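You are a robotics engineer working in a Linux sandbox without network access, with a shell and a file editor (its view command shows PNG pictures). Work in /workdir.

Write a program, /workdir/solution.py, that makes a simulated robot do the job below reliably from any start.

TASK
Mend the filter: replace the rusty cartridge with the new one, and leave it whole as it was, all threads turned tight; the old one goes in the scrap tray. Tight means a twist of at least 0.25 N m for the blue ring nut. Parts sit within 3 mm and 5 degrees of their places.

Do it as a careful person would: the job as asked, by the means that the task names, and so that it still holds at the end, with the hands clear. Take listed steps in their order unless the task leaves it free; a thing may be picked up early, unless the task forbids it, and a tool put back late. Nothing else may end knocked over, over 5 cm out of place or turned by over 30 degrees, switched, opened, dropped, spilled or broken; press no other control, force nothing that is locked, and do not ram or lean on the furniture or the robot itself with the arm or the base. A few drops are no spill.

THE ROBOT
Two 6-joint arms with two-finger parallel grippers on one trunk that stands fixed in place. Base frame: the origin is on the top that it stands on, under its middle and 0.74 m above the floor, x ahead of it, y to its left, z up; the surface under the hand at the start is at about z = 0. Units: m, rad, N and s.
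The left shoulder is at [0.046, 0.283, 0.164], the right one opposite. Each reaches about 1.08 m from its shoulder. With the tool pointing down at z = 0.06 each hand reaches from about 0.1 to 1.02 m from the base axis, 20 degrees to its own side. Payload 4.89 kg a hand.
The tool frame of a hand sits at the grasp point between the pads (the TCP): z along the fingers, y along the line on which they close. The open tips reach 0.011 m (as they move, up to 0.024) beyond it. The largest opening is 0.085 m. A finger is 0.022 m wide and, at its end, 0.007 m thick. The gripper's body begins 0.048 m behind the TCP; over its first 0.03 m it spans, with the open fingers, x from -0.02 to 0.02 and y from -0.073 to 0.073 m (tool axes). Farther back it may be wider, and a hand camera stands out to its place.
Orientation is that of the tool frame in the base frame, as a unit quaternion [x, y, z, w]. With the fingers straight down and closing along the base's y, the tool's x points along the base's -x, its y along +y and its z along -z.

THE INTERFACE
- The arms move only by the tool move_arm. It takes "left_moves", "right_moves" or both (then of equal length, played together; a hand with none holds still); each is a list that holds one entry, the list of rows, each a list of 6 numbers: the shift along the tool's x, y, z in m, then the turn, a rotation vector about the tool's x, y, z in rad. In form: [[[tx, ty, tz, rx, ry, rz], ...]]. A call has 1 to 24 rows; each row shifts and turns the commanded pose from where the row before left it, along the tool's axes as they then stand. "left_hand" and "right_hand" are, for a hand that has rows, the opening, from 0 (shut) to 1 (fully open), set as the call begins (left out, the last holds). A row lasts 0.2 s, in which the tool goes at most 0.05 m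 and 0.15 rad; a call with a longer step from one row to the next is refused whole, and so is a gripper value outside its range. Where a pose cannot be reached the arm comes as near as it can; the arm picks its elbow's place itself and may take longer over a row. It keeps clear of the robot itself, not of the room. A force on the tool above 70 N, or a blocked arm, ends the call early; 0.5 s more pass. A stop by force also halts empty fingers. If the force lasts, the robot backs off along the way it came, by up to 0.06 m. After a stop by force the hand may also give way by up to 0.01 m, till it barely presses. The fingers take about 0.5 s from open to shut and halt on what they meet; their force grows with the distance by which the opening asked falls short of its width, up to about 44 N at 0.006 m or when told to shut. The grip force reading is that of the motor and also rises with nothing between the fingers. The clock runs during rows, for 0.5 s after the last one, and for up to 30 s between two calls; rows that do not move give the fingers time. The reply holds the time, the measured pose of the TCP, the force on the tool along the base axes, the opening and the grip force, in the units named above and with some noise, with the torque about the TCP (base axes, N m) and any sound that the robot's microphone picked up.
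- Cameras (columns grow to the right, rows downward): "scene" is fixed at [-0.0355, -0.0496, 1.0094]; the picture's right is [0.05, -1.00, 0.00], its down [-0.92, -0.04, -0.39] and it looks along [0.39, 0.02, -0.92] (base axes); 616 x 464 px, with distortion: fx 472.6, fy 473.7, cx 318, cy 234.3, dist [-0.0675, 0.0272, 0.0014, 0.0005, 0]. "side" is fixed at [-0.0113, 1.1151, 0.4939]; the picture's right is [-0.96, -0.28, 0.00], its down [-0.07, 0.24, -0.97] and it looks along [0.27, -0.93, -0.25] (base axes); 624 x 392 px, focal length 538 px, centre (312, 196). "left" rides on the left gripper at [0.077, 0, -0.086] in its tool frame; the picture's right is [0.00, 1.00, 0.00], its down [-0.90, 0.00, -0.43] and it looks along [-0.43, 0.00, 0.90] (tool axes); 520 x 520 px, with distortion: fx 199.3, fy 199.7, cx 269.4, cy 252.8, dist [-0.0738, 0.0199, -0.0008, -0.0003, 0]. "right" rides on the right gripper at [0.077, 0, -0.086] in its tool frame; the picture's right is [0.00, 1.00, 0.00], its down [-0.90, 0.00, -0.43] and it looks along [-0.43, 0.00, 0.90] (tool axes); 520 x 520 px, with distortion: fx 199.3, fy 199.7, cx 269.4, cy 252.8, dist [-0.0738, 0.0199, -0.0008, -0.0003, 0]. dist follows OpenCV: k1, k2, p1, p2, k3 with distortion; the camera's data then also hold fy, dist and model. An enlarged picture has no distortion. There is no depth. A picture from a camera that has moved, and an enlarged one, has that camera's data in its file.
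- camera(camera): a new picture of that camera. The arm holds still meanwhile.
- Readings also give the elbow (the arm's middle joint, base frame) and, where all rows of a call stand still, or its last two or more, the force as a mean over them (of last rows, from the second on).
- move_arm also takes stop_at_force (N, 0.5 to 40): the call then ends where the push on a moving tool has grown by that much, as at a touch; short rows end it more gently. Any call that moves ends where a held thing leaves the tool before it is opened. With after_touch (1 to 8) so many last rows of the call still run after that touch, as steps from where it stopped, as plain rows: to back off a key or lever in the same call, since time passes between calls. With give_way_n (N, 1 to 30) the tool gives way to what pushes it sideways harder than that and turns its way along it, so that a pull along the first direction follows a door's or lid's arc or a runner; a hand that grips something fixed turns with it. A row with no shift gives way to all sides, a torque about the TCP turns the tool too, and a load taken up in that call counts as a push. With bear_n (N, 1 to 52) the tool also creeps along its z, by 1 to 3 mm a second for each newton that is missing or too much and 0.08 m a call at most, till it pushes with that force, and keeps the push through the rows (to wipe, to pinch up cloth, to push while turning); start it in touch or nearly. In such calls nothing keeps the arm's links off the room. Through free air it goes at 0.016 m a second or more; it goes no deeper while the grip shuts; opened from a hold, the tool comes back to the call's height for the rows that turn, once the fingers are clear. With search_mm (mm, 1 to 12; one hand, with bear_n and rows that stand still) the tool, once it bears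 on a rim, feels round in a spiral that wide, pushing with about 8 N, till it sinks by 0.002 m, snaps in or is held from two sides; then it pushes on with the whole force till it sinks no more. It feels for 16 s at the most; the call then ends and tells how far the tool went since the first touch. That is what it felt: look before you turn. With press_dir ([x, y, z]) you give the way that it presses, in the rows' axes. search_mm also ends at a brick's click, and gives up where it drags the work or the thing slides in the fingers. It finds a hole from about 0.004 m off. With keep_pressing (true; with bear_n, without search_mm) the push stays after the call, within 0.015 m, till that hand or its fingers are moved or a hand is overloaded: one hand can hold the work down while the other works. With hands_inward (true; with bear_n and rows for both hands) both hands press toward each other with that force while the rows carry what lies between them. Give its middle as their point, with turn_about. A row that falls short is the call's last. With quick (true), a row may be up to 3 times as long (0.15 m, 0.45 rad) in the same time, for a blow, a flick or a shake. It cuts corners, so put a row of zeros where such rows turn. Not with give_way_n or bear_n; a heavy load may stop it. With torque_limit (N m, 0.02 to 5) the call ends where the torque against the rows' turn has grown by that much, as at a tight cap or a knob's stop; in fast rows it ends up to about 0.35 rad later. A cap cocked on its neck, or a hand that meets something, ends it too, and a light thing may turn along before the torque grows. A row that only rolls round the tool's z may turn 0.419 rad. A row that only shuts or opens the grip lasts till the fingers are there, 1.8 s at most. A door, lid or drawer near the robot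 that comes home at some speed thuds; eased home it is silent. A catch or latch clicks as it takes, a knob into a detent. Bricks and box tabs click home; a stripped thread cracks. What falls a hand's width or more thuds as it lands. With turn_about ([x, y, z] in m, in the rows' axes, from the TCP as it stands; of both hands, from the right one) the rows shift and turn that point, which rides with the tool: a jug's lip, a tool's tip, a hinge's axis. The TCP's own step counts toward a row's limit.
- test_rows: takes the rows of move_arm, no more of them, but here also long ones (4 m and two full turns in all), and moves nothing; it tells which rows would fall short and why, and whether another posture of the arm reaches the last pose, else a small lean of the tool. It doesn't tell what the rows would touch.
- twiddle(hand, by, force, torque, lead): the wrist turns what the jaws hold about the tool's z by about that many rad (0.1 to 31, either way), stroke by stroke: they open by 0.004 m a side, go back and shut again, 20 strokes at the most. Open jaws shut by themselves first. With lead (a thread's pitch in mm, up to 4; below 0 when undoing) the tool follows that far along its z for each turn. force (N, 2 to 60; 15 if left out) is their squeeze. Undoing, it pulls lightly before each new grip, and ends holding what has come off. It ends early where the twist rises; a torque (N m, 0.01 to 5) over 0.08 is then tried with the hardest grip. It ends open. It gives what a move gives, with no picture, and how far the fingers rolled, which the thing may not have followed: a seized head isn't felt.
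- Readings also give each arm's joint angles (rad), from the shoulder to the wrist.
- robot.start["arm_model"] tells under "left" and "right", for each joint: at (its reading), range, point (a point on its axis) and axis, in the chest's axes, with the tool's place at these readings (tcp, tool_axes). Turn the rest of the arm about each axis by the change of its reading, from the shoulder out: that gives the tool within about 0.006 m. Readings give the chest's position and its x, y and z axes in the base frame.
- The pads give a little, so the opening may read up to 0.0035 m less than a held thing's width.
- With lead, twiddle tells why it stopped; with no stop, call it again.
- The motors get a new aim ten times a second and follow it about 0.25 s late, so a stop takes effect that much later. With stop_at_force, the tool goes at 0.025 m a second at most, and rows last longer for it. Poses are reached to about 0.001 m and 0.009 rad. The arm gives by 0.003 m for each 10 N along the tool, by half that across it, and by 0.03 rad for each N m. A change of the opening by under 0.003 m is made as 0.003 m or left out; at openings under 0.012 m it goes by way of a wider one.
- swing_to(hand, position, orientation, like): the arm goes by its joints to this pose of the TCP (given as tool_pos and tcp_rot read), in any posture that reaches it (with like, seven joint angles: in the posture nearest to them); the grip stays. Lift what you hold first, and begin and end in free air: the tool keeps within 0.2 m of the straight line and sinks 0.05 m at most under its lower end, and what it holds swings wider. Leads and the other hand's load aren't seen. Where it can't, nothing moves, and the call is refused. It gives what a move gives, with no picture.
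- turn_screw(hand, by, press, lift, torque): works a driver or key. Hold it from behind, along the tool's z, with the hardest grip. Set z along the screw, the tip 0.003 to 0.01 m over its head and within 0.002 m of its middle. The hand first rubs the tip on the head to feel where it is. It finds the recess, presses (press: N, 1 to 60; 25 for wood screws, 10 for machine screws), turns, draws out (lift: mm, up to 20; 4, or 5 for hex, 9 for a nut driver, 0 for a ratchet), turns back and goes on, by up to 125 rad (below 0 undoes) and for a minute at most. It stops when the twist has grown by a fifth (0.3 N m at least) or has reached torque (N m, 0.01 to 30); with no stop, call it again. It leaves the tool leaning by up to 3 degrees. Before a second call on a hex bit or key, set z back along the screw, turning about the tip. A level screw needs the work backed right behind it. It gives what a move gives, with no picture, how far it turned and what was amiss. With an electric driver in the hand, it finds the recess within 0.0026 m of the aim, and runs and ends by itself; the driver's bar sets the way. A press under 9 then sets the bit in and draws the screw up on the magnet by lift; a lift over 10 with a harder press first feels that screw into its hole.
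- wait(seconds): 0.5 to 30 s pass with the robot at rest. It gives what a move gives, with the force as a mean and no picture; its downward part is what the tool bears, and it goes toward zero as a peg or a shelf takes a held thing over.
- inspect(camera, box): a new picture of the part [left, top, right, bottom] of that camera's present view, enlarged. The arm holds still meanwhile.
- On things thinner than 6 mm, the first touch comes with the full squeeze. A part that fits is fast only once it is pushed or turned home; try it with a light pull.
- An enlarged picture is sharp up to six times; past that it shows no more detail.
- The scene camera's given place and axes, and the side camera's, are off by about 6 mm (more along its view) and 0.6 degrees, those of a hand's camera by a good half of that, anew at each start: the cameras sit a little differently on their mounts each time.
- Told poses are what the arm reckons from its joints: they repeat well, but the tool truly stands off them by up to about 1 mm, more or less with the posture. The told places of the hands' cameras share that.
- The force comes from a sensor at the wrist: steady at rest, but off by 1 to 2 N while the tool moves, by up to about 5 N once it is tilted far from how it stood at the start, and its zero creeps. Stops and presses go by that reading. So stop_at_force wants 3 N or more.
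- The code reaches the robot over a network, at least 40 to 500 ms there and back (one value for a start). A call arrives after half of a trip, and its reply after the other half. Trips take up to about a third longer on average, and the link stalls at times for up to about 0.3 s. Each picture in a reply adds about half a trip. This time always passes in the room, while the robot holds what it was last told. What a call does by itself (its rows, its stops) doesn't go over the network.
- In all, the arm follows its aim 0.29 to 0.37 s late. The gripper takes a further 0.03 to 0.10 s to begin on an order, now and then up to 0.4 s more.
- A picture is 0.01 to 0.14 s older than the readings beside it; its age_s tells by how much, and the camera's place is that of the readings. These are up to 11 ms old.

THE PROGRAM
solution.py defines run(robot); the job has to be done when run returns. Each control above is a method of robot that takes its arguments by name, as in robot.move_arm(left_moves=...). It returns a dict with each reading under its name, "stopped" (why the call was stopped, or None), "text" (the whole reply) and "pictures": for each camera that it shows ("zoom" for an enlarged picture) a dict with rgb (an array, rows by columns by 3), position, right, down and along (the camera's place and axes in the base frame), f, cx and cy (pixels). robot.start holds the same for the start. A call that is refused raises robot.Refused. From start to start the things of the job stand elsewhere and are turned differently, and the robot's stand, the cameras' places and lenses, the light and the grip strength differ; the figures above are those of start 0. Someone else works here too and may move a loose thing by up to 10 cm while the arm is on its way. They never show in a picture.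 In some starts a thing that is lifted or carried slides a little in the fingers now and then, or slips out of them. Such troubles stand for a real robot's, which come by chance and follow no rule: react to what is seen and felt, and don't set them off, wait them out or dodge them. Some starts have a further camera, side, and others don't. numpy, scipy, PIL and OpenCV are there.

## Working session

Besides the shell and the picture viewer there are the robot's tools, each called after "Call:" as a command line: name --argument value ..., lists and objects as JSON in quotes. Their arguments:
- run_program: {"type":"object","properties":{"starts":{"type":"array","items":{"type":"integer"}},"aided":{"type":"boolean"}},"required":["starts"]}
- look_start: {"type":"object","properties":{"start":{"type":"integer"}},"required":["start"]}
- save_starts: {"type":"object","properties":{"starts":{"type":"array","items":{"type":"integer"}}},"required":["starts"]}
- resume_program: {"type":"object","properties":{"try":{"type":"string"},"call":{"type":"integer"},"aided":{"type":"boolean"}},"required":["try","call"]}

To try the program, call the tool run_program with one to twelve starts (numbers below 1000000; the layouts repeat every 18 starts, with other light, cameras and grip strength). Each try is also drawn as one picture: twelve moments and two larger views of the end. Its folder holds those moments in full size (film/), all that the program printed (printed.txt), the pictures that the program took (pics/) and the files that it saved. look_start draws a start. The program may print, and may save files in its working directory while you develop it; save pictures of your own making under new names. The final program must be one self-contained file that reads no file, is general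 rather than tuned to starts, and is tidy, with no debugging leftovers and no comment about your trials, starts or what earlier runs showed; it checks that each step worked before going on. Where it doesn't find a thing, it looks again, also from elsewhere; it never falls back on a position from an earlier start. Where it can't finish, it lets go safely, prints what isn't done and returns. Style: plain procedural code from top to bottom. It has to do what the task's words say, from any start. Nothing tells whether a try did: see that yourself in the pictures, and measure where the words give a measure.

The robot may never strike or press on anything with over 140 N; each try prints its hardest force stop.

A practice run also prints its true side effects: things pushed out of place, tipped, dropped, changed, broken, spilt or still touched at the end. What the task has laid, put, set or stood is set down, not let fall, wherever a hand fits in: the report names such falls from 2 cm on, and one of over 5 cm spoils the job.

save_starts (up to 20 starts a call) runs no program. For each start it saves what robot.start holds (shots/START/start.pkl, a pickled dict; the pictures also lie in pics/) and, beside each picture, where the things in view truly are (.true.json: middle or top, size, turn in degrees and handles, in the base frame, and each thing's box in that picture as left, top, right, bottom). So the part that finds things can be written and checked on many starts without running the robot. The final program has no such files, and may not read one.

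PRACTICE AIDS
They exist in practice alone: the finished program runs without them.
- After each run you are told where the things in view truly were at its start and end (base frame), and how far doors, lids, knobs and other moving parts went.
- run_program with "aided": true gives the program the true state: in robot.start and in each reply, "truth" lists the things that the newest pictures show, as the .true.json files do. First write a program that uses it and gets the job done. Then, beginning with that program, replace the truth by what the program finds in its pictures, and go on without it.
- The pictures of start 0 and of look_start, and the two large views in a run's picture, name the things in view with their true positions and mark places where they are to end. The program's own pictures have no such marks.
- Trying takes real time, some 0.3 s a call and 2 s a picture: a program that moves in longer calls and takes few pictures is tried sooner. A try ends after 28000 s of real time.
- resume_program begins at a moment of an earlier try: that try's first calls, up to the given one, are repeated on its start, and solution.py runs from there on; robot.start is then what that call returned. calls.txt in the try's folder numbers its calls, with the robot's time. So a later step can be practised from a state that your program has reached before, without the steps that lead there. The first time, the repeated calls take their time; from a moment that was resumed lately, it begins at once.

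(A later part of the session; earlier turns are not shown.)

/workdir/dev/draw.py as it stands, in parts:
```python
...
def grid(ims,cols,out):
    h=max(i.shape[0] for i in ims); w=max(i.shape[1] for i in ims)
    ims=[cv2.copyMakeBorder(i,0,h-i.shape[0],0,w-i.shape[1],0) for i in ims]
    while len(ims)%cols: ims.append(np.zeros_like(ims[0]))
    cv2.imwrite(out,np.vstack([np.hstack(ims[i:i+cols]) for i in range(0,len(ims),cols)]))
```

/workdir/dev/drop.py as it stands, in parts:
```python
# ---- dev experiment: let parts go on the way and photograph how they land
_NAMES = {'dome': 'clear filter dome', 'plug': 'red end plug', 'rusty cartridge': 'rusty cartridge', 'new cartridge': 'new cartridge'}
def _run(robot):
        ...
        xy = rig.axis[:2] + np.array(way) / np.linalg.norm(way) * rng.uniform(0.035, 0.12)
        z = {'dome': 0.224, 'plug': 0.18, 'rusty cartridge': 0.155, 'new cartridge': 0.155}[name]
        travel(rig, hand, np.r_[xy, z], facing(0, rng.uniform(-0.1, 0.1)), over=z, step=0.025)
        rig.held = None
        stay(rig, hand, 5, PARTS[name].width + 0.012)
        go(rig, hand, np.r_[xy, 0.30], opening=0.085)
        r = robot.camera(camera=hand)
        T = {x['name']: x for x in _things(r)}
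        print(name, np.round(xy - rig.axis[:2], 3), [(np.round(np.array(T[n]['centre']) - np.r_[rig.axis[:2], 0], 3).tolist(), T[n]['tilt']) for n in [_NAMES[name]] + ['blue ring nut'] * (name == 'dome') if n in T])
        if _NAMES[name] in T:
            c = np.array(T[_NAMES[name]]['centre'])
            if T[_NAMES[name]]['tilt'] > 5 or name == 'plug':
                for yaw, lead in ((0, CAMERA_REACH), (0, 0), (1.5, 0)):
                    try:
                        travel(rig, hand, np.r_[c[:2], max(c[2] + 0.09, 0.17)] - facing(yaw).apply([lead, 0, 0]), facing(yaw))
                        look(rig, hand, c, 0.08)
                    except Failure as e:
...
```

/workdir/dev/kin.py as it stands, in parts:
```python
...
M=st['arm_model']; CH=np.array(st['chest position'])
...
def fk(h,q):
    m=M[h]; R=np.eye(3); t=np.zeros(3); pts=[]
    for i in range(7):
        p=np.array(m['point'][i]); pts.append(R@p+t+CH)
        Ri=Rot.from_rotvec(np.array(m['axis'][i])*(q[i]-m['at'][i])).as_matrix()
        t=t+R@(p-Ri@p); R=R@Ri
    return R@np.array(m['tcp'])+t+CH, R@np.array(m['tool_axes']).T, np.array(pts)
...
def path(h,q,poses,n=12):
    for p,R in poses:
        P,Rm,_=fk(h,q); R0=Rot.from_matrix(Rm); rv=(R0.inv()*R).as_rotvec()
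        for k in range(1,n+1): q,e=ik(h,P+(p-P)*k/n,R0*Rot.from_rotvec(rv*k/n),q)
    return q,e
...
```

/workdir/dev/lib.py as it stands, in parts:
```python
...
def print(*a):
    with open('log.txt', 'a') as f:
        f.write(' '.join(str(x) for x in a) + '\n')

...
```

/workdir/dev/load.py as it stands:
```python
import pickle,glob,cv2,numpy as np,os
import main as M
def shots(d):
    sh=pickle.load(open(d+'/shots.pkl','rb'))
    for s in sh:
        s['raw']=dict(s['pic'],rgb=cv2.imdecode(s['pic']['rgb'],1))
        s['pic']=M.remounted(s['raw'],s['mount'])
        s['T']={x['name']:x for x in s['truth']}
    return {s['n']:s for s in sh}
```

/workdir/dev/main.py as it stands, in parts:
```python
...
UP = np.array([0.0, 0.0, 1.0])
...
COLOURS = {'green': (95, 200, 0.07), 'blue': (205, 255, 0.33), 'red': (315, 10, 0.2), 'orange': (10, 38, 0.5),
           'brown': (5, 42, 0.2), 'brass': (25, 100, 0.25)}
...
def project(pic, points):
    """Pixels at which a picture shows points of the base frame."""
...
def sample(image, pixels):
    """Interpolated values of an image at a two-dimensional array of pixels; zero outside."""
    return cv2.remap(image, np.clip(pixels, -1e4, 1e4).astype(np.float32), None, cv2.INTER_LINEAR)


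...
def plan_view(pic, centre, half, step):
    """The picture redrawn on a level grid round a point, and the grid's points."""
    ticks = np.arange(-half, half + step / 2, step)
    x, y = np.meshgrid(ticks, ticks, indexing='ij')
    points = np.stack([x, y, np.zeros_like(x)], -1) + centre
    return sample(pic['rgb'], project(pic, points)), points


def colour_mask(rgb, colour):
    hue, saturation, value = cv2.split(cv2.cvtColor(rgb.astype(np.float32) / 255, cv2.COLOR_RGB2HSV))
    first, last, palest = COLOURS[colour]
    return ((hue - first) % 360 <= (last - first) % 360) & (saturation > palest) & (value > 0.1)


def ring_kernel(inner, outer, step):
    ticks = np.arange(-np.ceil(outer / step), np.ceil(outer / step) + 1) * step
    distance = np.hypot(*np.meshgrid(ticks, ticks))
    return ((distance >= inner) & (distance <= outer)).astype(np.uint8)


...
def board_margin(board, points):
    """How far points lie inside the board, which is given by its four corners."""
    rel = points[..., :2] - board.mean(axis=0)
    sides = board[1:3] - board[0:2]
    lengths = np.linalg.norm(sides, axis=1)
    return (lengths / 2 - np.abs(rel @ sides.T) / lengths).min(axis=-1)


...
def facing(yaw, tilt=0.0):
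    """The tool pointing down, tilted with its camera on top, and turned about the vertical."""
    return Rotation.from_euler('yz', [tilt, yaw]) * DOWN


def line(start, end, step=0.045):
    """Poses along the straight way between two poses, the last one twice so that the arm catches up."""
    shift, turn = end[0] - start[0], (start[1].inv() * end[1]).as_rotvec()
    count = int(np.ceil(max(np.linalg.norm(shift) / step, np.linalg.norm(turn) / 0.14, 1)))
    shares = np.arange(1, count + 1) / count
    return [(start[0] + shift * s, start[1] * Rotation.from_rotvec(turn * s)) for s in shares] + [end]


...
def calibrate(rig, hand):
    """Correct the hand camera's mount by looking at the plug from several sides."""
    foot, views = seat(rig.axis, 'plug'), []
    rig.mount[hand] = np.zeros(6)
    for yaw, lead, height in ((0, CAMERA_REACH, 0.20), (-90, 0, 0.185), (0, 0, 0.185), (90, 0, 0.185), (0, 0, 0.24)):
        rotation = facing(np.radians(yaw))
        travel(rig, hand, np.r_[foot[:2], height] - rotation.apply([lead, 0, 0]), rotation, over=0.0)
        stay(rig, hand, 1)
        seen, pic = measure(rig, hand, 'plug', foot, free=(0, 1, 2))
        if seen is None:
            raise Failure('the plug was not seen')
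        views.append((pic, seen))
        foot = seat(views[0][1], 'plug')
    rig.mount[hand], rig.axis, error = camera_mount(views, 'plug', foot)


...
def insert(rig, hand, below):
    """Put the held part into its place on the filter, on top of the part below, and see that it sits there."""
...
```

View /workdir/m1.png

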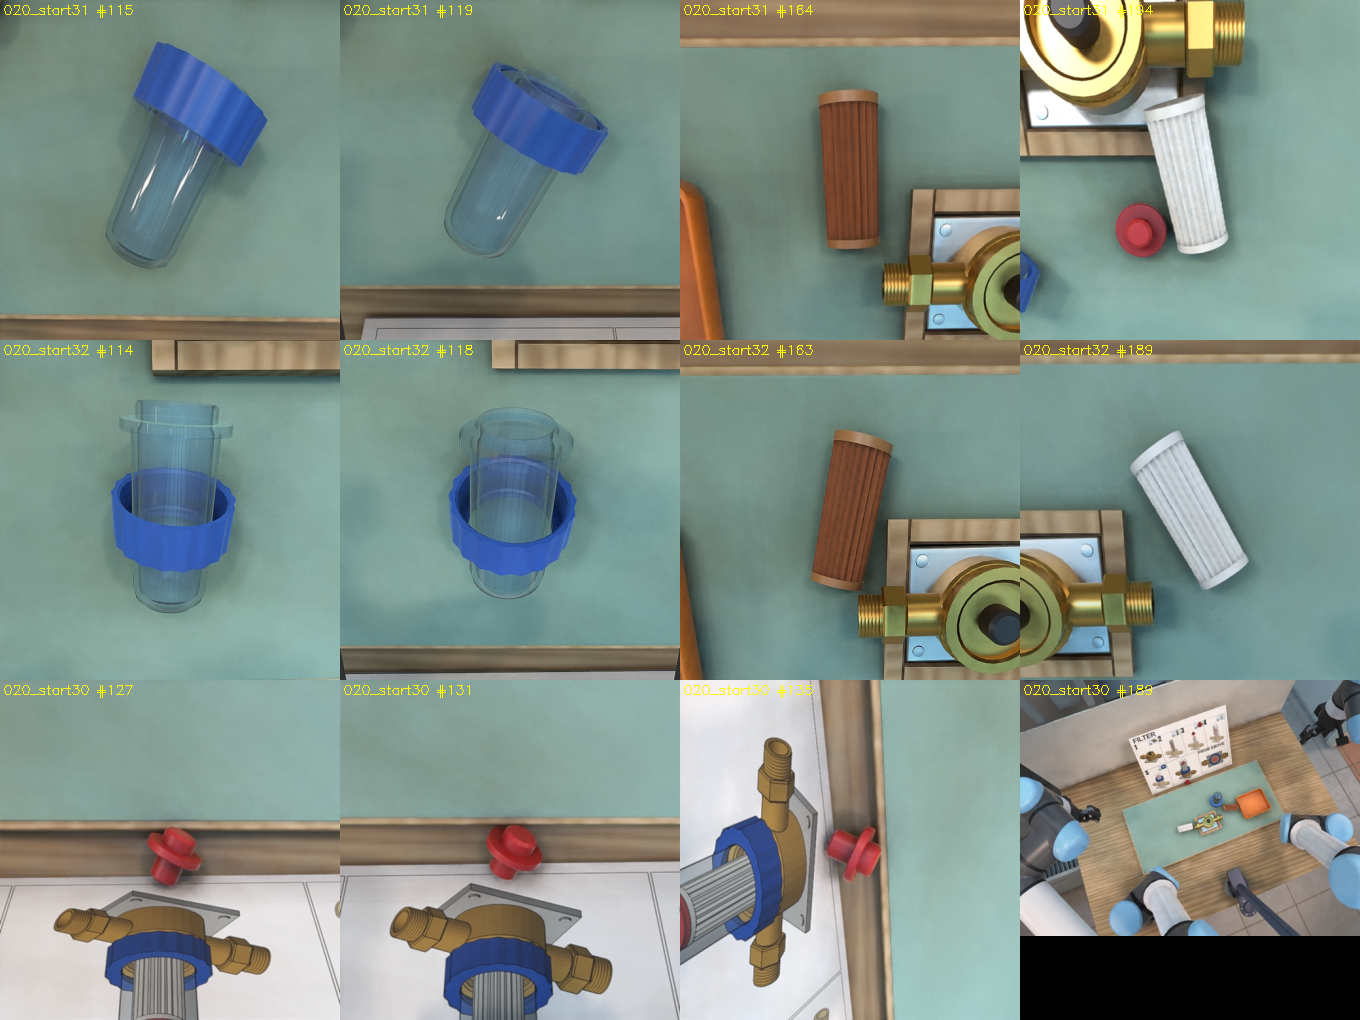

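```bash
cd /workdir; for s in 111 113 115; do grep -A9 '> pick_up' runs/019_start$s/log.txt >/dev/null; grep -E "right_hand': (0.4|0.259|0.094|0.0)\}|left_hand': 0.259" runs/019_start$s/log.txt | awk '{for(i=1;i<=NF;i++) if($i=="w") printf "%s/%s ", $(i+1), $(i+3)}' | tr ' ' '\n' | awk -F/ '{k=int($1*200+0.5); if(!(k in s)){s[k]=1; printf "%s ", $0}}'; echo; done
cat > dev/cols.py <<'E'
import sys; sys.path.insert(0,'/workdir/dev')
import load,glob,cv2,numpy as np,main as M
np.set_printoptions(precision=2,suppress=True,linewidth=200)
def hsv(pic,pts):
    im=cv2.GaussianBlur(pic['rgb'],(0,0),1)
    v=cv2.cvtColor(M.sample(im,M.project(pic,pts)[None]).astype(np.float32)/255,cv2.COLOR_RGB2HSV)[0]
    v[:,0]=(v[:,0]+60)%360-60
    return np.percentile(v,[10,90],axis=0).T
rng=np.random.default_rng(0)
for d in sorted(glob.glob('runs/020_*')):
    sh=load.shots(d); done=set()
    for n,s in sh.items():
        if s['kind']!='inspect' or s['held']: continue
        for name in ('rusty cartridge','new cartridge'):
            t=s['T'].get(name)
            if t and t['tilt']>60 and name not in done and np.linalg.norm(s['pic']['position'][:2]-t['centre'][:2])<0.02:
                done.add(name)
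                pts=np.array(t['centre'])+rng.uniform(-.008,.008,(200,3))*[1,1,0]+[0,0,.012]
                print(d[-2:],n,name[:3],hsv(s['pic'],pts).ravel())
    s=[s for s in sh.values() if s['kind']=='camera' and s['camera']=='right'][-1]
    for nm,c,r in (('tray',s['place']['tray']+[0,0,.004],.03),('mat',np.r_[s['axis'][:2]+[.1,.15],.012],.03)):
        print('     ',nm,hsv(s['pic'],c+rng.uniform(-r,r,(200,3))*[1,1,0]).ravel())
E
python dev/cols.py
```

```text
0.0592/26.2 0.04/15.6 0.014/15.9 0.034/0.0 0.0281/15.2 
0.0592/44.6 0.04/26.4 0.014/26.5 0.0336/0.0 0.028/26.4 0.0272/26.3 
0.0592/44.5 0.04/21.9 0.0139/20.2 0.0336/0.0 0.0281/23.1 
30 152 rus [18.75 19.77  0.58  0.6   0.46  0.58]
30 178 new [ 60.   180.     0.01   0.03   0.89   0.98]
      tray [21.86 23.76  0.63  0.66  0.82  0.91]
      mat [168.71 173.14   0.18   0.2    0.66   0.69]
31 164 rus [19.04 20.    0.61  0.64  0.42  0.49]
31 194 new [150.   197.14   0.02   0.04   0.83   0.93]
      tray [21.11 22.88  0.67  0.7   0.65  0.79]
      mat [157.24 161.38   0.18   0.19   0.58   0.61]
32 163 rus [19.38 20.83  0.59  0.62  0.39  0.48]
32 189 new [198.46 206.25   0.06   0.09   0.75   0.84]
      tray [23.25 24.66  0.64  0.68  0.76  0.86]
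      mat [165.41 171.89   0.21   0.23   0.62   0.68]
33 153 rus [19.2  20.96  0.56  0.6   0.35  0.41]
33 183 new [201.78 210.     0.06   0.09   0.72   0.82]
      tray [22.64 23.9   0.64  0.66  0.6   0.69]
      mat [176.13 178.18   0.24   0.25   0.5    0.52]
34 165 rus [20.   21.22  0.57  0.6   0.42  0.53]
34 194 new [33.3  45.    0.03  0.07  0.78  0.86]
      tray [21.02 24.47  0.63  0.66  0.76  0.89]
      mat [165.   168.65   0.22   0.23   0.63   0.67]
35 153 rus [20.24 21.23  0.58  0.61  0.45  0.57]
      tray [22.73 24.3   0.63  0.66  0.82  0.96]
      mat [168.57 171.43   0.22   0.23   0.7    0.75]
```

```bash
cd /workdir; grep -h '= camera_mount' runs/01[89]*/log.txt | awk '{print $NF}' | tr -d ')' | sort -n | sed -n '1p;18p;$p' | tr '\n' ' '; echo; cat dev/kin.py; grep -B3 -A6 'left the tool' runs/018_start106/log.txt | cut -c1-260; python - <<'E'
import pickle
s=pickle.load(open('/workdir/shots/0/start.pkl','rb'))
print([ (j['range']) for j in s['arm_model']['right']['joints']] if 'joints' in s['arm_model']['right'] else s['arm_model']['right'])
print([k for k in s])
E
```

```text
0.2167 0.4111 1.8791 
import numpy as np, pickle
from scipy.spatial.transform import Rotation as Rot
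from scipy.optimize import least_squares
st=pickle.load(open('/workdir/shots/0/start.pkl','rb'))
M=st['arm_model']; CH=np.array(st['chest position'])
DOWN = Rot.from_quat([0, 1, 0, 0])
def ori(yaw=0.0, tilt=0.0):
    return Rot.from_euler('z', yaw) * Rot.from_euler('y', -tilt) * DOWN
def fk(h,q):
    m=M[h]; R=np.eye(3); t=np.zeros(3); pts=[]
    for i in range(7):
        p=np.array(m['point'][i]); pts.append(R@p+t+CH)
        Ri=Rot.from_rotvec(np.array(m['axis'][i])*(q[i]-m['at'][i])).as_matrix()
        t=t+R@(p-Ri@p); R=R@Ri
    return R@np.array(m['tcp'])+t+CH, R@np.array(m['tool_axes']).T, np.array(pts)
def ik(h,p,R,q0):
    idx=[0,1,3,4,5,6]
    def f(x):
        q=np.zeros(7); q[idx]=x; P,Rm,_=fk(h,q)
        return np.r_[P-p,0.3*Rot.from_matrix(Rm@R.as_matrix().T).as_rotvec()]
    s=least_squares(f,np.array(q0)[idx],method='lm'); q=np.zeros(7); q[idx]=s.x
    return q,np.abs(s.fun).max()
def path(h,q,poses,n=12):
    for p,R in poses:
        P,Rm,_=fk(h,q); R0=Rot.from_matrix(Rm); rv=(R0.inv()*R).as_rotvec()
        for k in range(1,n+1): q,e=ik(h,P+(p-P)*k/n,R0*Rot.from_rotvec(rv*k/n),q)
    return q,e
if __name__=='__main__':
    np.set_printoptions(precision=2,suppress=True,linewidth=200)
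    for h,F in (('right',(0.25,-0.045)),('right',(0.3,0.055))):
      for tilt,y0 in ((-45,0),(45,60)):
        print(h,F,tilt)
        p=np.array([*F,0.07])
        q0,e=path(h,np.array(M[h]['at']),[(p,ori()),(p,ori(np.radians(y0),np.radians(tilt)))])
        out={}
        for sg in (1,-1):
            q=q0.copy()
            for y in range(y0,y0+sg*181,sg*10):
                q,e=ik(h,p,ori(np.radians(y),np.radians(tilt)),q)
                rg=np.array(M[h]['range']); ok=((q>=rg[:,0]-1e-3)&(q<=rg[:,1]+1e-3)).all()
                if not ok or e>1e-3: out[y]=('X',q,None); break
                if y%30==0: out[y]=('',q,fk(h,q)[2])
        for y in sorted(out): 
            o=out[y]; print('  ',y,o[0],o[1][[0,1,3,4,5,6]], '' if o[2] is None else (o[2][4],o[2][5]))
= pick_up right plug -> True
> insert right new cartridge
  #198 t353 r 6 [0.3851 0.0943 0.1801] R[0.2 0.0 -0.1] F [0.0 0.2 0.0] Tz -0.01 w 0.0139 gf 20.2  
  #199 t354 r 7 [0.2859 0.0647 0.1808] R[0.0 -0.5 -0.1] F [0.4 0.4 0.8] Tz -0.01 w 0.0068 gf 0.0  ['heard: thud', 'stopped in row 5 (right hand): the held thing left the tool; the commanded pose is now the measured one']
  !! insert Failure('the plug slipped out of the fingers')
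> let_go 
  #200 camera {'camera': 'right'} 
  #201 t356 r 2 [0.2858 0.0646 0.1808] R[-0.1 -0.5 -0.1] F [0.7 -0.1 0.5] Tz -0.02 w 0.0219 gf 0.1 {'right_hand': 0.256} 
  #202 t358 r 2 [0.2857 0.0645 0.1897] R[-0.1 -0.5 -0.1] F [0.4 0.3 -0.4] Tz -0.01 w 0.0219 gf 0.0  
  #203 camera {'camera': 'right'} 
{'at': [0.04747, -0.11449, 0.0, 1.59261, 1.4776, 1.57045, 0.04852], 'range': [[-2.96706, 2.96706], [-1.65806, 1.95477], [0.0, 0.0], [0.03491, 2.86234], [-1.15192, 4.76475], [-2.96706, 2.96706], [-3.05433, 3.05433]], 'point': [[0.06, -0.42, 0.0], [0.0535, -0.2822, 0.0], [0.0535, -0.2822, 0.0], [0.0112, -0.4153, 0.4223], [0.401, -0.3968, 0.4585], [0.395, -0.2699, 0.4585], [0.4948, -0.2652, 0.3585]], 'axis': [[0.0, 0.0, 1.0], [-0.0474, 0.9989, 0.0], [0.0, 0.0, 0.0], [-0.0474, 0.9989, 0.0], [0.0474, -0.9989, 0.0], [-0.9989, -0.0474, 0.0006], [-0.0006, 0.0003, -1.0]], 'slides': [False, False, False, False, False, False, False], 'tcp': [0.4948, -0.2651, 0.2164], 'tool_axes': [[-1.0, 0.001, 0.0006], [0.001, 1.0, 0.0003], [-0.0006, 0.0003, -1.0]]}
['stopped', 'text', 'time', 'left_tool_pos', 'left_tcp_rot', 'left_force', 'left_wrist_torque', 'left_gripper_width', 'left_grasp_force', 'left_joint angles', 'left_elbow', 'right_tool_pos', 'right_tcp_rot', 'right_force', 'right_wrist_torque', 'right_gripper_width', 'right_grasp_force', 'right_joint angles', 'right_elbow', 'chest position', 'chest axes', 'pictures', 'arm_model']
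```

```bash
cd /workdir; grep '= camera_mount' runs/01[89]*/log.txt | awk '{print $NF, $1}' | tr -d ')' | sort -n | tail -4; grep '= find right plug' runs/018_start106/log.txt | sed -n '5,9p'; cd dev; python - <<'E'
import kin,numpy as np,main as M
np.set_printoptions(precision=2,suppress=True,linewidth=200)
for h,sg,spot in (('right',-1,(0.14,-0.26)),('left',1,(0.06,0.22))):
  for F in ((0.25,-0.045),(0.3,0.055)):
    for yaw in (70,90,110):
        p=np.r_[np.add(F,spot),0.22]
        q,e=kin.path(h,np.array(kin.M[h]['at']),[(p,M.DOWN),(p,M.facing(np.radians(sg*yaw),np.radians(70))),(p*[1,1,0]+[0,0,.045],M.facing(np.radians(sg*yaw),np.radians(70)))])
        print(h,F,yaw,q[[0,1,3,4,5,6]],round(e,4),kin.fk(h,q)[2][4:].ravel())
for h in ('right','left'):
  for p in ((0.2,0,0.2),(0.42,-0.1,.2),(0.3,0.1,.2)):
    q,e=kin.path(h,np.array(kin.M[h]['at']),[(np.array(p),M.DOWN)]); q2,_=kin.path(h,q,[(np.array(p),M.facing(1.0))]); q3,_=kin.path(h,q2,[(np.array(p),M.facing(1.0,-0.35))])
    print(h,p,q[[0,6]],q2[6],q3[6])
E
```

```text
1.7360 runs/019_start110/log.txt:
1.7855 runs/019_start110/log.txt:
1.8097 runs/019_start117/log.txt:
1.8791 runs/019_start116/log.txt:
  = find right plug -> [0.3215 0.0750 0.0120]
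  = find right plug -> [0.2492 0.0536 0.1120]
= find right plug -> [0.2494 0.0537 0.1120]
  = find right plug -> [0.2497 0.0539 0.1120]
= find right plug -> [0.2494 0.0539 0.1120]
right (0.25, -0.045) 70 [-0.56  0.39  2.23  1.48  0.96  0.26] 0.0 [ 0.36 -0.6   0.22  0.43 -0.5   0.22  0.44 -0.43  0.09]
right (0.25, -0.045) 90 [-0.72  0.27  2.45  1.65  0.79  0.37] 0.0 [ 0.27 -0.6   0.22  0.35 -0.5   0.22  0.39 -0.44  0.09]
right (0.25, -0.045) 110 [-0.89  0.15  2.7   1.89  0.63  0.52] 0.0 [ 0.18 -0.55  0.21  0.28 -0.47  0.21  0.34 -0.43  0.09]
right (0.3, 0.055) 70 [-0.29  0.44  2.15  1.57  0.72  0.43] 0.0 [ 0.43 -0.53  0.21  0.47 -0.4   0.21  0.49 -0.33  0.09]
right (0.3, 0.055) 90 [-0.39  0.34  2.42  1.95  0.52  0.69] 0.0 [ 0.33 -0.52  0.2   0.38 -0.41  0.2   0.44 -0.34  0.09]
right (0.3, 0.055) 110 [-0.46  0.45  2.72  2.88  0.36  1.27] 0.0 [ 0.22 -0.49  0.16  0.28 -0.38  0.16  0.39 -0.33  0.09]
left (0.25, -0.045) 70 [-0.32  0.24  2.51  1.71  0.75  0.41] 0.0 [0.3  0.49 0.21 0.34 0.37 0.21 0.36 0.3  0.09]
left (0.25, -0.045) 90 [-0.49  0.12  2.76  1.97  0.6   0.57] 0.0 [0.2  0.49 0.21 0.26 0.37 0.21 0.31 0.31 0.09]
left (0.25, -0.045) 110 [-0.69  0.08  3.05  2.38  0.48  0.76] 0.0 [0.09 0.44 0.2  0.18 0.34 0.2  0.26 0.3  0.09]
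left (0.3, 0.055) 70 [-0.54  0.33  2.34  1.53  0.93  0.27] 0.0 [0.34 0.58 0.22 0.4  0.47 0.22 0.41 0.4  0.09]
left (0.3, 0.055) 90 [-0.71  0.21  2.56  1.7   0.78  0.38] 0.0 [0.24 0.57 0.22 0.32 0.47 0.22 0.36 0.41 0.09]
left (0.3, 0.055) 110 [-0.91  0.07  2.8   1.9   0.65  0.49] 0.0 [0.15 0.52 0.21 0.25 0.44 0.21 0.31 0.4  0.09]
right (0.2, 0, 0.2) [0.94 0.94] -0.058459061977166826 -0.06842001413240634
right (0.42, -0.1, 0.2) [0.44 0.44] -0.5553444248671492 -0.6385019575235479
right (0.3, 0.1, 0.2) [0.9 0.9] -0.09776036198082634 -0.10798660143771284
left (0.2, 0, 0.2) [0.94 0.94] 1.9415488818787625 2.1349205053535885
left (0.42, -0.1, 0.2) [0.75 0.75] 1.7517524469194812 1.8968412805407444
left (0.3, 0.1, 0.2) [0.59 0.59] 1.5856830129699104 1.808140020818907
```

```bash
cd /workdir; cp dev/main.py dev/main_v1.py; cat > dev/exp.py <<'E'
import sys; sys.path.insert(0,'/workdir/dev')
import load,glob,cv2,numpy as np,draw
from main_v1 import *
np.set_printoptions(precision=1,suppress=True,linewidth=200)
COLOURS.update({'deep blue':(212,255,0.5),'rust':(5,27,0.45)})
RIMS={'rusty cartridge':((0.014,-0.033),(0.014,0.033)),'new cartridge':((0.014,-0.033),(0.014,0.033)),
 'plug':((0.008,-0.012),(0.014,-0.005),(0.014,-0.002),(0.007,0.012)),'dome':((0.029,-0.0105),(0.029,0.0105))}
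def largest_patch(mask):
    count, labels, stats, _ = cv2.connectedComponentsWithStats(mask)
    return (labels == 1 + np.argmax(stats[1:, cv2.CC_STAT_AREA]) if count>1 else labels>0).astype(np.uint8)
def body_mask(rgb,name):
    _, saturation, value = cv2.split(cv2.cvtColor(rgb, cv2.COLOR_RGB2HSV))
    mat=np.median(value[colour_mask(rgb,'green')])
    if name=='new cartridge': return (saturation<0.13*255)&(value>mat)
    if name=='rusty cartridge': return colour_mask(rgb,'rust')&(value<mat)
    return colour_mask(rgb,'red' if name=='plug' else 'deep blue')
def patch(board,pic,name,near,half,step):
    rgb,points=plan_view(pic,near,half,step)
    mask=(body_mask(rgb,name)&(board_margin(board,points)>0)).astype(np.uint8)
    mask=cv2.morphologyEx(mask,cv2.MORPH_CLOSE,ring_kernel(0,0.002,step))
    core=largest_patch(cv2.morphologyEx(mask,cv2.MORPH_OPEN,ring_kernel(0,0.008 if 'cartridge' in name else 0.002,step)))
    return points[cv2.dilate(core,ring_kernel(0,0.004,step))&mask>0]
def fit_pose(views,name,near):
    angles=np.linspace(0,2*np.pi,32,endpoint=False)
    compass=np.array([np.cos(angles),np.sin(angles)])
    rims=np.vstack([np.c_[radius*compass.T,np.full(len(angles),h)] for radius,h in RIMS[name]])
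    extents=[(project(pic,seen)@compass).max(axis=0) for pic,seen in views]
    def misses(u):
        points=u[:3]+Rotation.from_rotvec(np.r_[u[3:],0]).apply(rims)
        return np.concatenate([((project(pic,points)@compass).max(axis=0)-e)*((near-pic['position'])@pic['along'])/pic['f'] for (pic,_),e in zip(views,extents)])
    fits=[least_squares(misses,np.r_[near,lean*way],loss='soft_l1',f_scale=0.001,x_scale=[.01,.01,.01,.3,.3]) for lean in (0.4,1.6,2.7) for way in compass.T[::4]]
    best=min(fits,key=lambda f:f.cost)
    return best.x[:3],Rotation.from_rotvec(np.r_[best.x[3:],0]).apply(UP),np.median(np.abs(best.fun))
TN={'dome':'blue ring nut','plug':'red end plug','rusty cartridge':'rusty cartridge','new cartridge':'new cartridge'}
if __name__=='__main__':
  ims=[]
  for d in sorted(glob.glob('/workdir/runs/020_*')):
    sh=load.shots(d); ns=sorted(sh)
    cams=[n for n in ns if n>105 and sh[n]['kind']=='camera' and sh[n]['camera']!='scene']
    for name,n in zip(TN,cams):
        s=sh[n]; t=s['T'].get(TN[name])
        if not t: continue
        c=np.array(t['centre'])
        seen=patch(s['board'],s['pic'],name,np.r_[s['board'].mean(0),0.027],0.4,0.002)
        if not len(seen): print(d[-2:],name,'not seen'); continue
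        near=seen.mean(0)
        nxt=[sh[m] for m in ns if n<m<n+13 and sh[m]['kind']=='inspect' and not sh[m]['held']]
        if len(nxt)<3: print(d[-2:],name[:5],'coarse',(near-c)*1e3,len(seen)); continue
        views=[(v['pic'],patch(s['board'],v['pic'],name,near,0.12,0.001)) for v in nxt[:3]]
        if min(len(v[1]) for v in views)==0: print(d[-2:],name,'empty view'); continue
        m,a,e=fit_pose(views,name,near)
        print(d[-2:],name[:5],'coarse',(near-c)*1e3,len(seen),'fine',(m-c)*1e3,'lean %.0f/%d'%(np.degrees(np.arccos(a[2])),t['tilt']),'head %.0f'%np.degrees(np.arctan2(a[1],a[0])),'err %.2f'%(e*1e3))
        pic,seen=views[0]; im=pic['rgb'][...,::-1].copy()
        cv2.polylines(im,[cv2.convexHull(project(pic,seen).astype(np.int32))],True,(0,255,255),2)
        cv2.line(im,*[tuple(map(int,project(pic,m+k*a))) for k in (0,0.04)],(255,0,255),2)
        ims.append(cv2.resize(im,(220,220)))
  draw.grid(ims,6,'/workdir/m1.png')
E
time python dev/exp.py
```

```text
30 dome coarse [-11.8  -0.9   4. ] 230
30 plug not seen
30 rusty coarse [-2.4 -0.5  1. ] 374 fine [ 0.   3.4 -3.6] lean 61/90 head -109 err 1.74
30 new c coarse [2.  1.3 1. ] 526 fine [0.1 0.8 1.8] lean 100/90 head 82 err 0.66
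31 dome coarse [ 10.4  -4.4 -14. ] 384 fine [-1.2 -0.4 -0.7] lean 86/92 head 151 err 0.47
31 plug coarse [-3.1 -0.6  3. ] 155 fine [-1.4 -0.6 -6.2] lean 173/0 head -133 err 0.17
31 rusty cartridge empty view
31 new c coarse [-4.9 -2.6 -5. ] 254 fine [ 1.5 -1.7  6.2] lean 118/102 head 16 err 0.77
32 dome coarse [ 18.9  -1.2 -16. ] 363 fine [-0.4  0.1 -0.7] lean 118/119 head -5 err 0.28
32 plug coarse [-3.7 -0.7  3. ] 153 fine [-0.6 -0.3 -6.5] lean 172/0 head -144 err 0.17
32 rusty coarse [ 0.1 -1.8  1. ] 370 fine [ 3.3 -1.1 -3.5] lean 121/90 head -9 err 1.25
32 new cartridge empty view
33 dome coarse [-9.4 -0.5  4. ] 261
33 plug coarse [-0.7 -1.   3. ] 147 fine [ 1.1 -0.7 -6.4] lean 174/0 head -133 err 0.15
33 rusty coarse [ 1.8 -1.1  1. ] 329 fine [ 5.1 -0.  -2.3] lean 57/90 head -177 err 1.50
33 new c coarse [-13.3   3.1   1. ] 218 fine [ 0.4  3.3 -9.8] lean 55/90 head 164 err 1.19
34 dome coarse [ 19.9  -6.5 -15. ] 343 fine [1.4 0.8 0.6] lean 62/120 head 158 err 0.34
34 plug coarse [-1.8 -0.4  3. ] 145 fine [ 0.3  0.4 -7.3] lean 174/0 head -133 err 0.21
34 rusty coarse [-0.3 -2.4  1. ] 370 fine [ 0.2  3.5 -0.4] lean 123/90 head 93 err 1.64
34 new c coarse [ 2.3 -2.   1. ] 476 fine [-0.   0.2 -1.1] lean 90/90 head -6 err 0.38
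35 dome coarse [-10.8  -1.2   4. ] 225
35 plug coarse [-1.  -2.8  3. ] 143 fine [ 0.9 -0.5 -0.1] lean 13/0 head 66 err 0.19
35 rusty coarse [-0.7 -2.3  1. ] 356 fine [ 1.5  3.2 -3.8] lean 59/90 head -105 err 1.77
35 new cartridge not seen
real	0m9.084s
user	0m9.152s
sys	0m0.155s
```

View /workdir/m1.png

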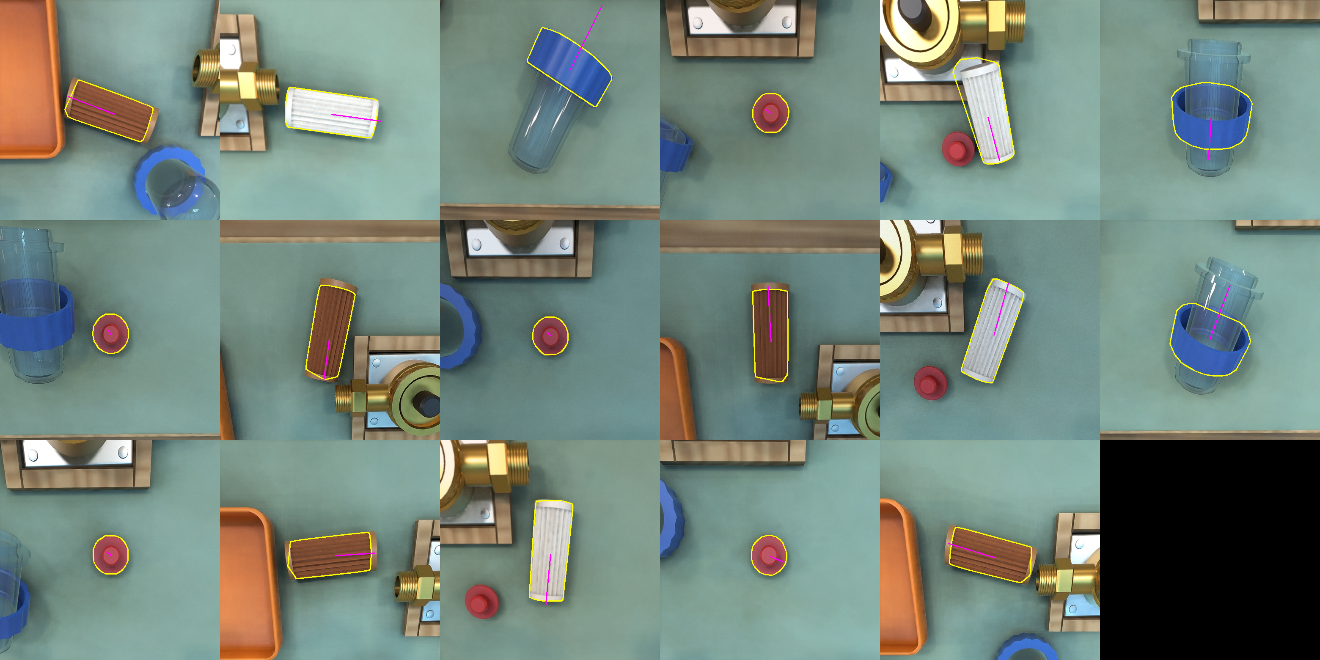

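```bash
cd /workdir; cat > dev/exp2.py <<'E'
from exp import *
ims=[]
for r,name,ns in (('31','rusty cartridge',(151,161,168,172)),('32','new cartridge',(186,189,193,197)),('33','new cartridge',(166,180,187,191))):
    sh=load.shots('/workdir/runs/020_start'+r)
    for n in ns:
        im=sh[n]['pic']['rgb']; m=body_mask(im,name); o=im[...,::-1].copy(); o[m]=o[m]*0.5+np.array([127,0,127])
        ims.append(cv2.resize(o,(320,320),interpolation=cv2.INTER_AREA))
draw.grid(ims,4,'/workdir/m1.png')
E
cd dev; python exp2.py
```

```text
(no output)
```

View /workdir/m1.png

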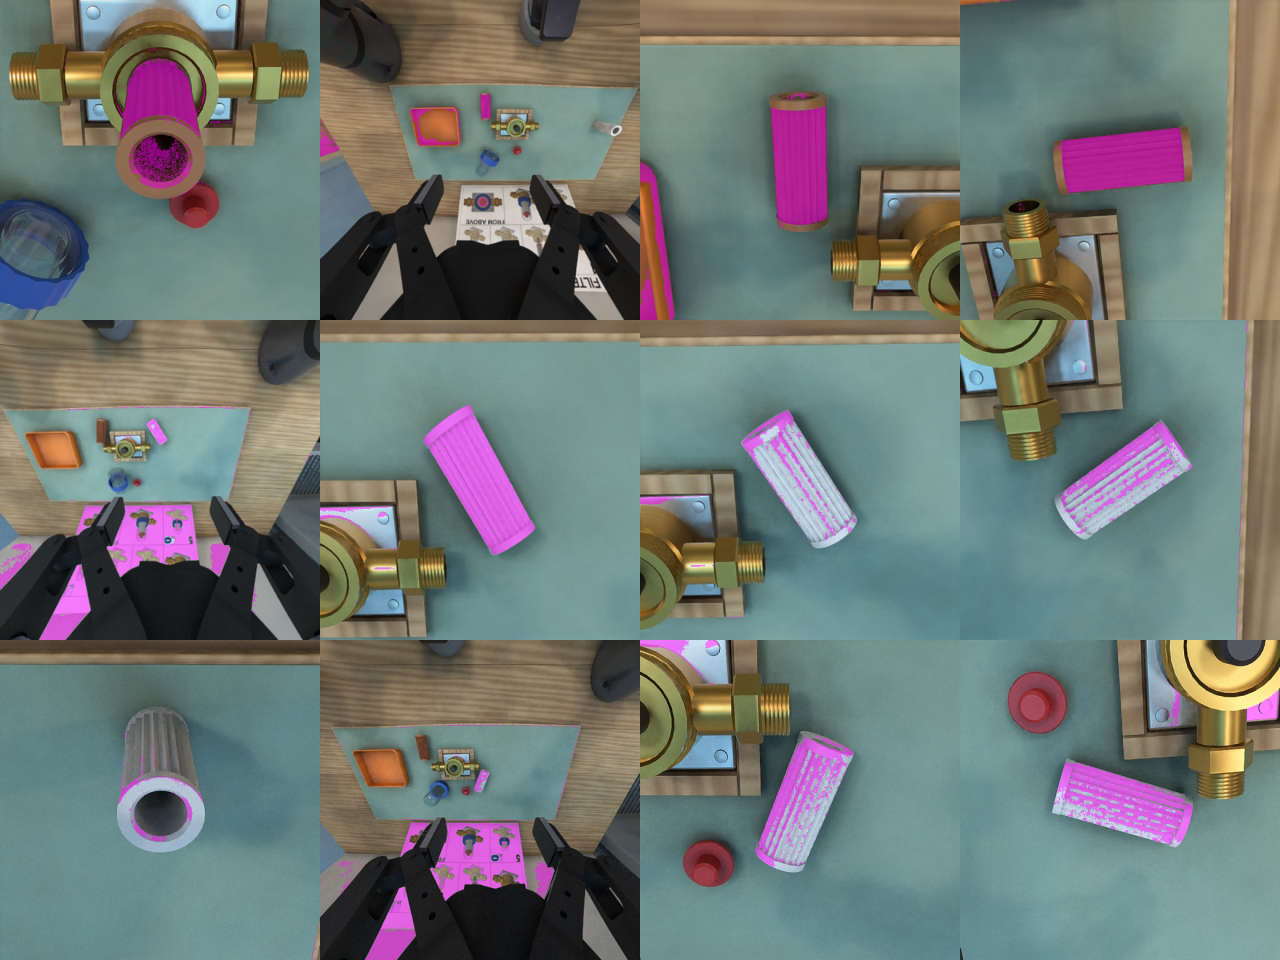

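```bash
cd /workdir/dev; cat > exp3.py <<'E'
from exp import *
np.set_printoptions(precision=2,suppress=True,linewidth=200)
def feats(pic,pts):
    rgb=cv2.GaussianBlur(pic['rgb'],(0,0),0.8)
    mat=np.median(rgb[colour_mask(rgb,'green')],axis=0)
    px=project(pic,pts); v=sample(rgb,px[None])[0].astype(float)+1
    l=np.log(v/mat); return np.c_[l[:,0]-l[:,1],l[:,2]-l[:,1],l[:,1]]
rng=np.random.default_rng(0)
F={}
def add(k,f): F.setdefault(k,[]).append(f)
a=rng.uniform(0,2*np.pi,60); C=np.c_[np.cos(a),np.sin(a),0*a]
for d in sorted(glob.glob('/workdir/runs/020_*')+glob.glob('/workdir/runs/019_*')):
    sh=load.shots(d)
    for n,s in sh.items():
        p=s['pic']
        if s['held'] or s['axis'] is None: continue
        def vis(c): u=project(p,np.array(c)); return (u>60).all() and (u<np.array(p['rgb'].shape[1::-1])-60).all()
        for name in ('rusty cartridge','new cartridge'):
            t=s['T'].get(name)
            if t and s['kind']=='inspect' and vis(t['centre']) and np.linalg.norm(np.subtract(t['centre'],s['pose'][0])[:2])<0.085 and n>140:
                c=np.array(t['centre'])
                if t['tilt']>60: add(name[:3]+' lying',feats(p,c+rng.uniform(-.008,.008,(60,3))*[1,1,0]+[0,0,.012]))
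                elif t['tilt']<5:
                    add(name[:3]+' cap',feats(p,c+C*0.0115+[0,0,.033])); add(name[:3]+' side',feats(p,c+[-0.014,0,0]+rng.uniform(-1,1,(60,3))*[0,.006,.02]))
        if s['kind']=='camera' and s['camera']=='right' and '020' in d:
            rgb,pts=plan_view(p,s['place']['tray']+[0,0,.015],0.055,0.002); m=body_mask(rgb,'rusty cartridge') if colour_mask(rgb,'green').any() else None
            if m is not None and m.any(): add('tray dark',feats(p,pts[m]))
            add('tray',feats(p,s['place']['tray']+rng.uniform(-.03,.03,(60,3))*[1,1,0]))
        if s['kind']=='inspect' and n>140 and vis(np.r_[s['axis'][:2]+[-.026,0],.02]) and '020' in d and np.linalg.norm(p['position'][:2]-s['axis'][:2]-[-.07,0])<0.06:
            add('plate',feats(p,np.r_[s['axis'][:2],.018]+[-.026,0,0]+rng.uniform(-1,1,(60,3))*[.002,.02,0]))
            add('wood',feats(p,np.r_[s['axis'][:2],.022]+[-.037,0,0]+rng.uniform(-1,1,(60,3))*[.002,.02,0]))
for k,v in F.items(): print(f'{k:10s}',len(v),*np.percentile(np.vstack(v),[5,50,95],axis=0).T)
E
python exp3.py 2>&1 | grep -v Warn
```

```text
tray dark  18 [0.77 0.91 0.99] [-1.08 -0.8  -0.5 ] [-1.33 -1.05 -0.83]
tray       18 [0.72 0.76 0.8 ] [-0.62 -0.53 -0.46] [-0.37 -0.24 -0.15]
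rus lying  18 [0.69 0.73 0.77] [-0.37 -0.33 -0.29] [-0.83 -0.67 -0.55]
new cap    8 [0.14 0.21 0.23] [0.06 0.07 0.11] [0.23 0.35 0.4 ]
new side   8 [0.21 0.25 0.3 ] [-0.05  0.    0.03] [-0.37 -0.16  0.  ]
new lying  15 [0.18 0.21 0.24] [0.04 0.06 0.08] [0.2  0.29 0.36]
rus cap    3 [0.5  0.52 0.55] [-0.29 -0.27 -0.2 ] [-0.3  -0.24 -0.21]
rus side   3 [0.71 0.76 0.81] [-0.41 -0.36 -0.28] [-1.31 -1.1  -0.96]
```

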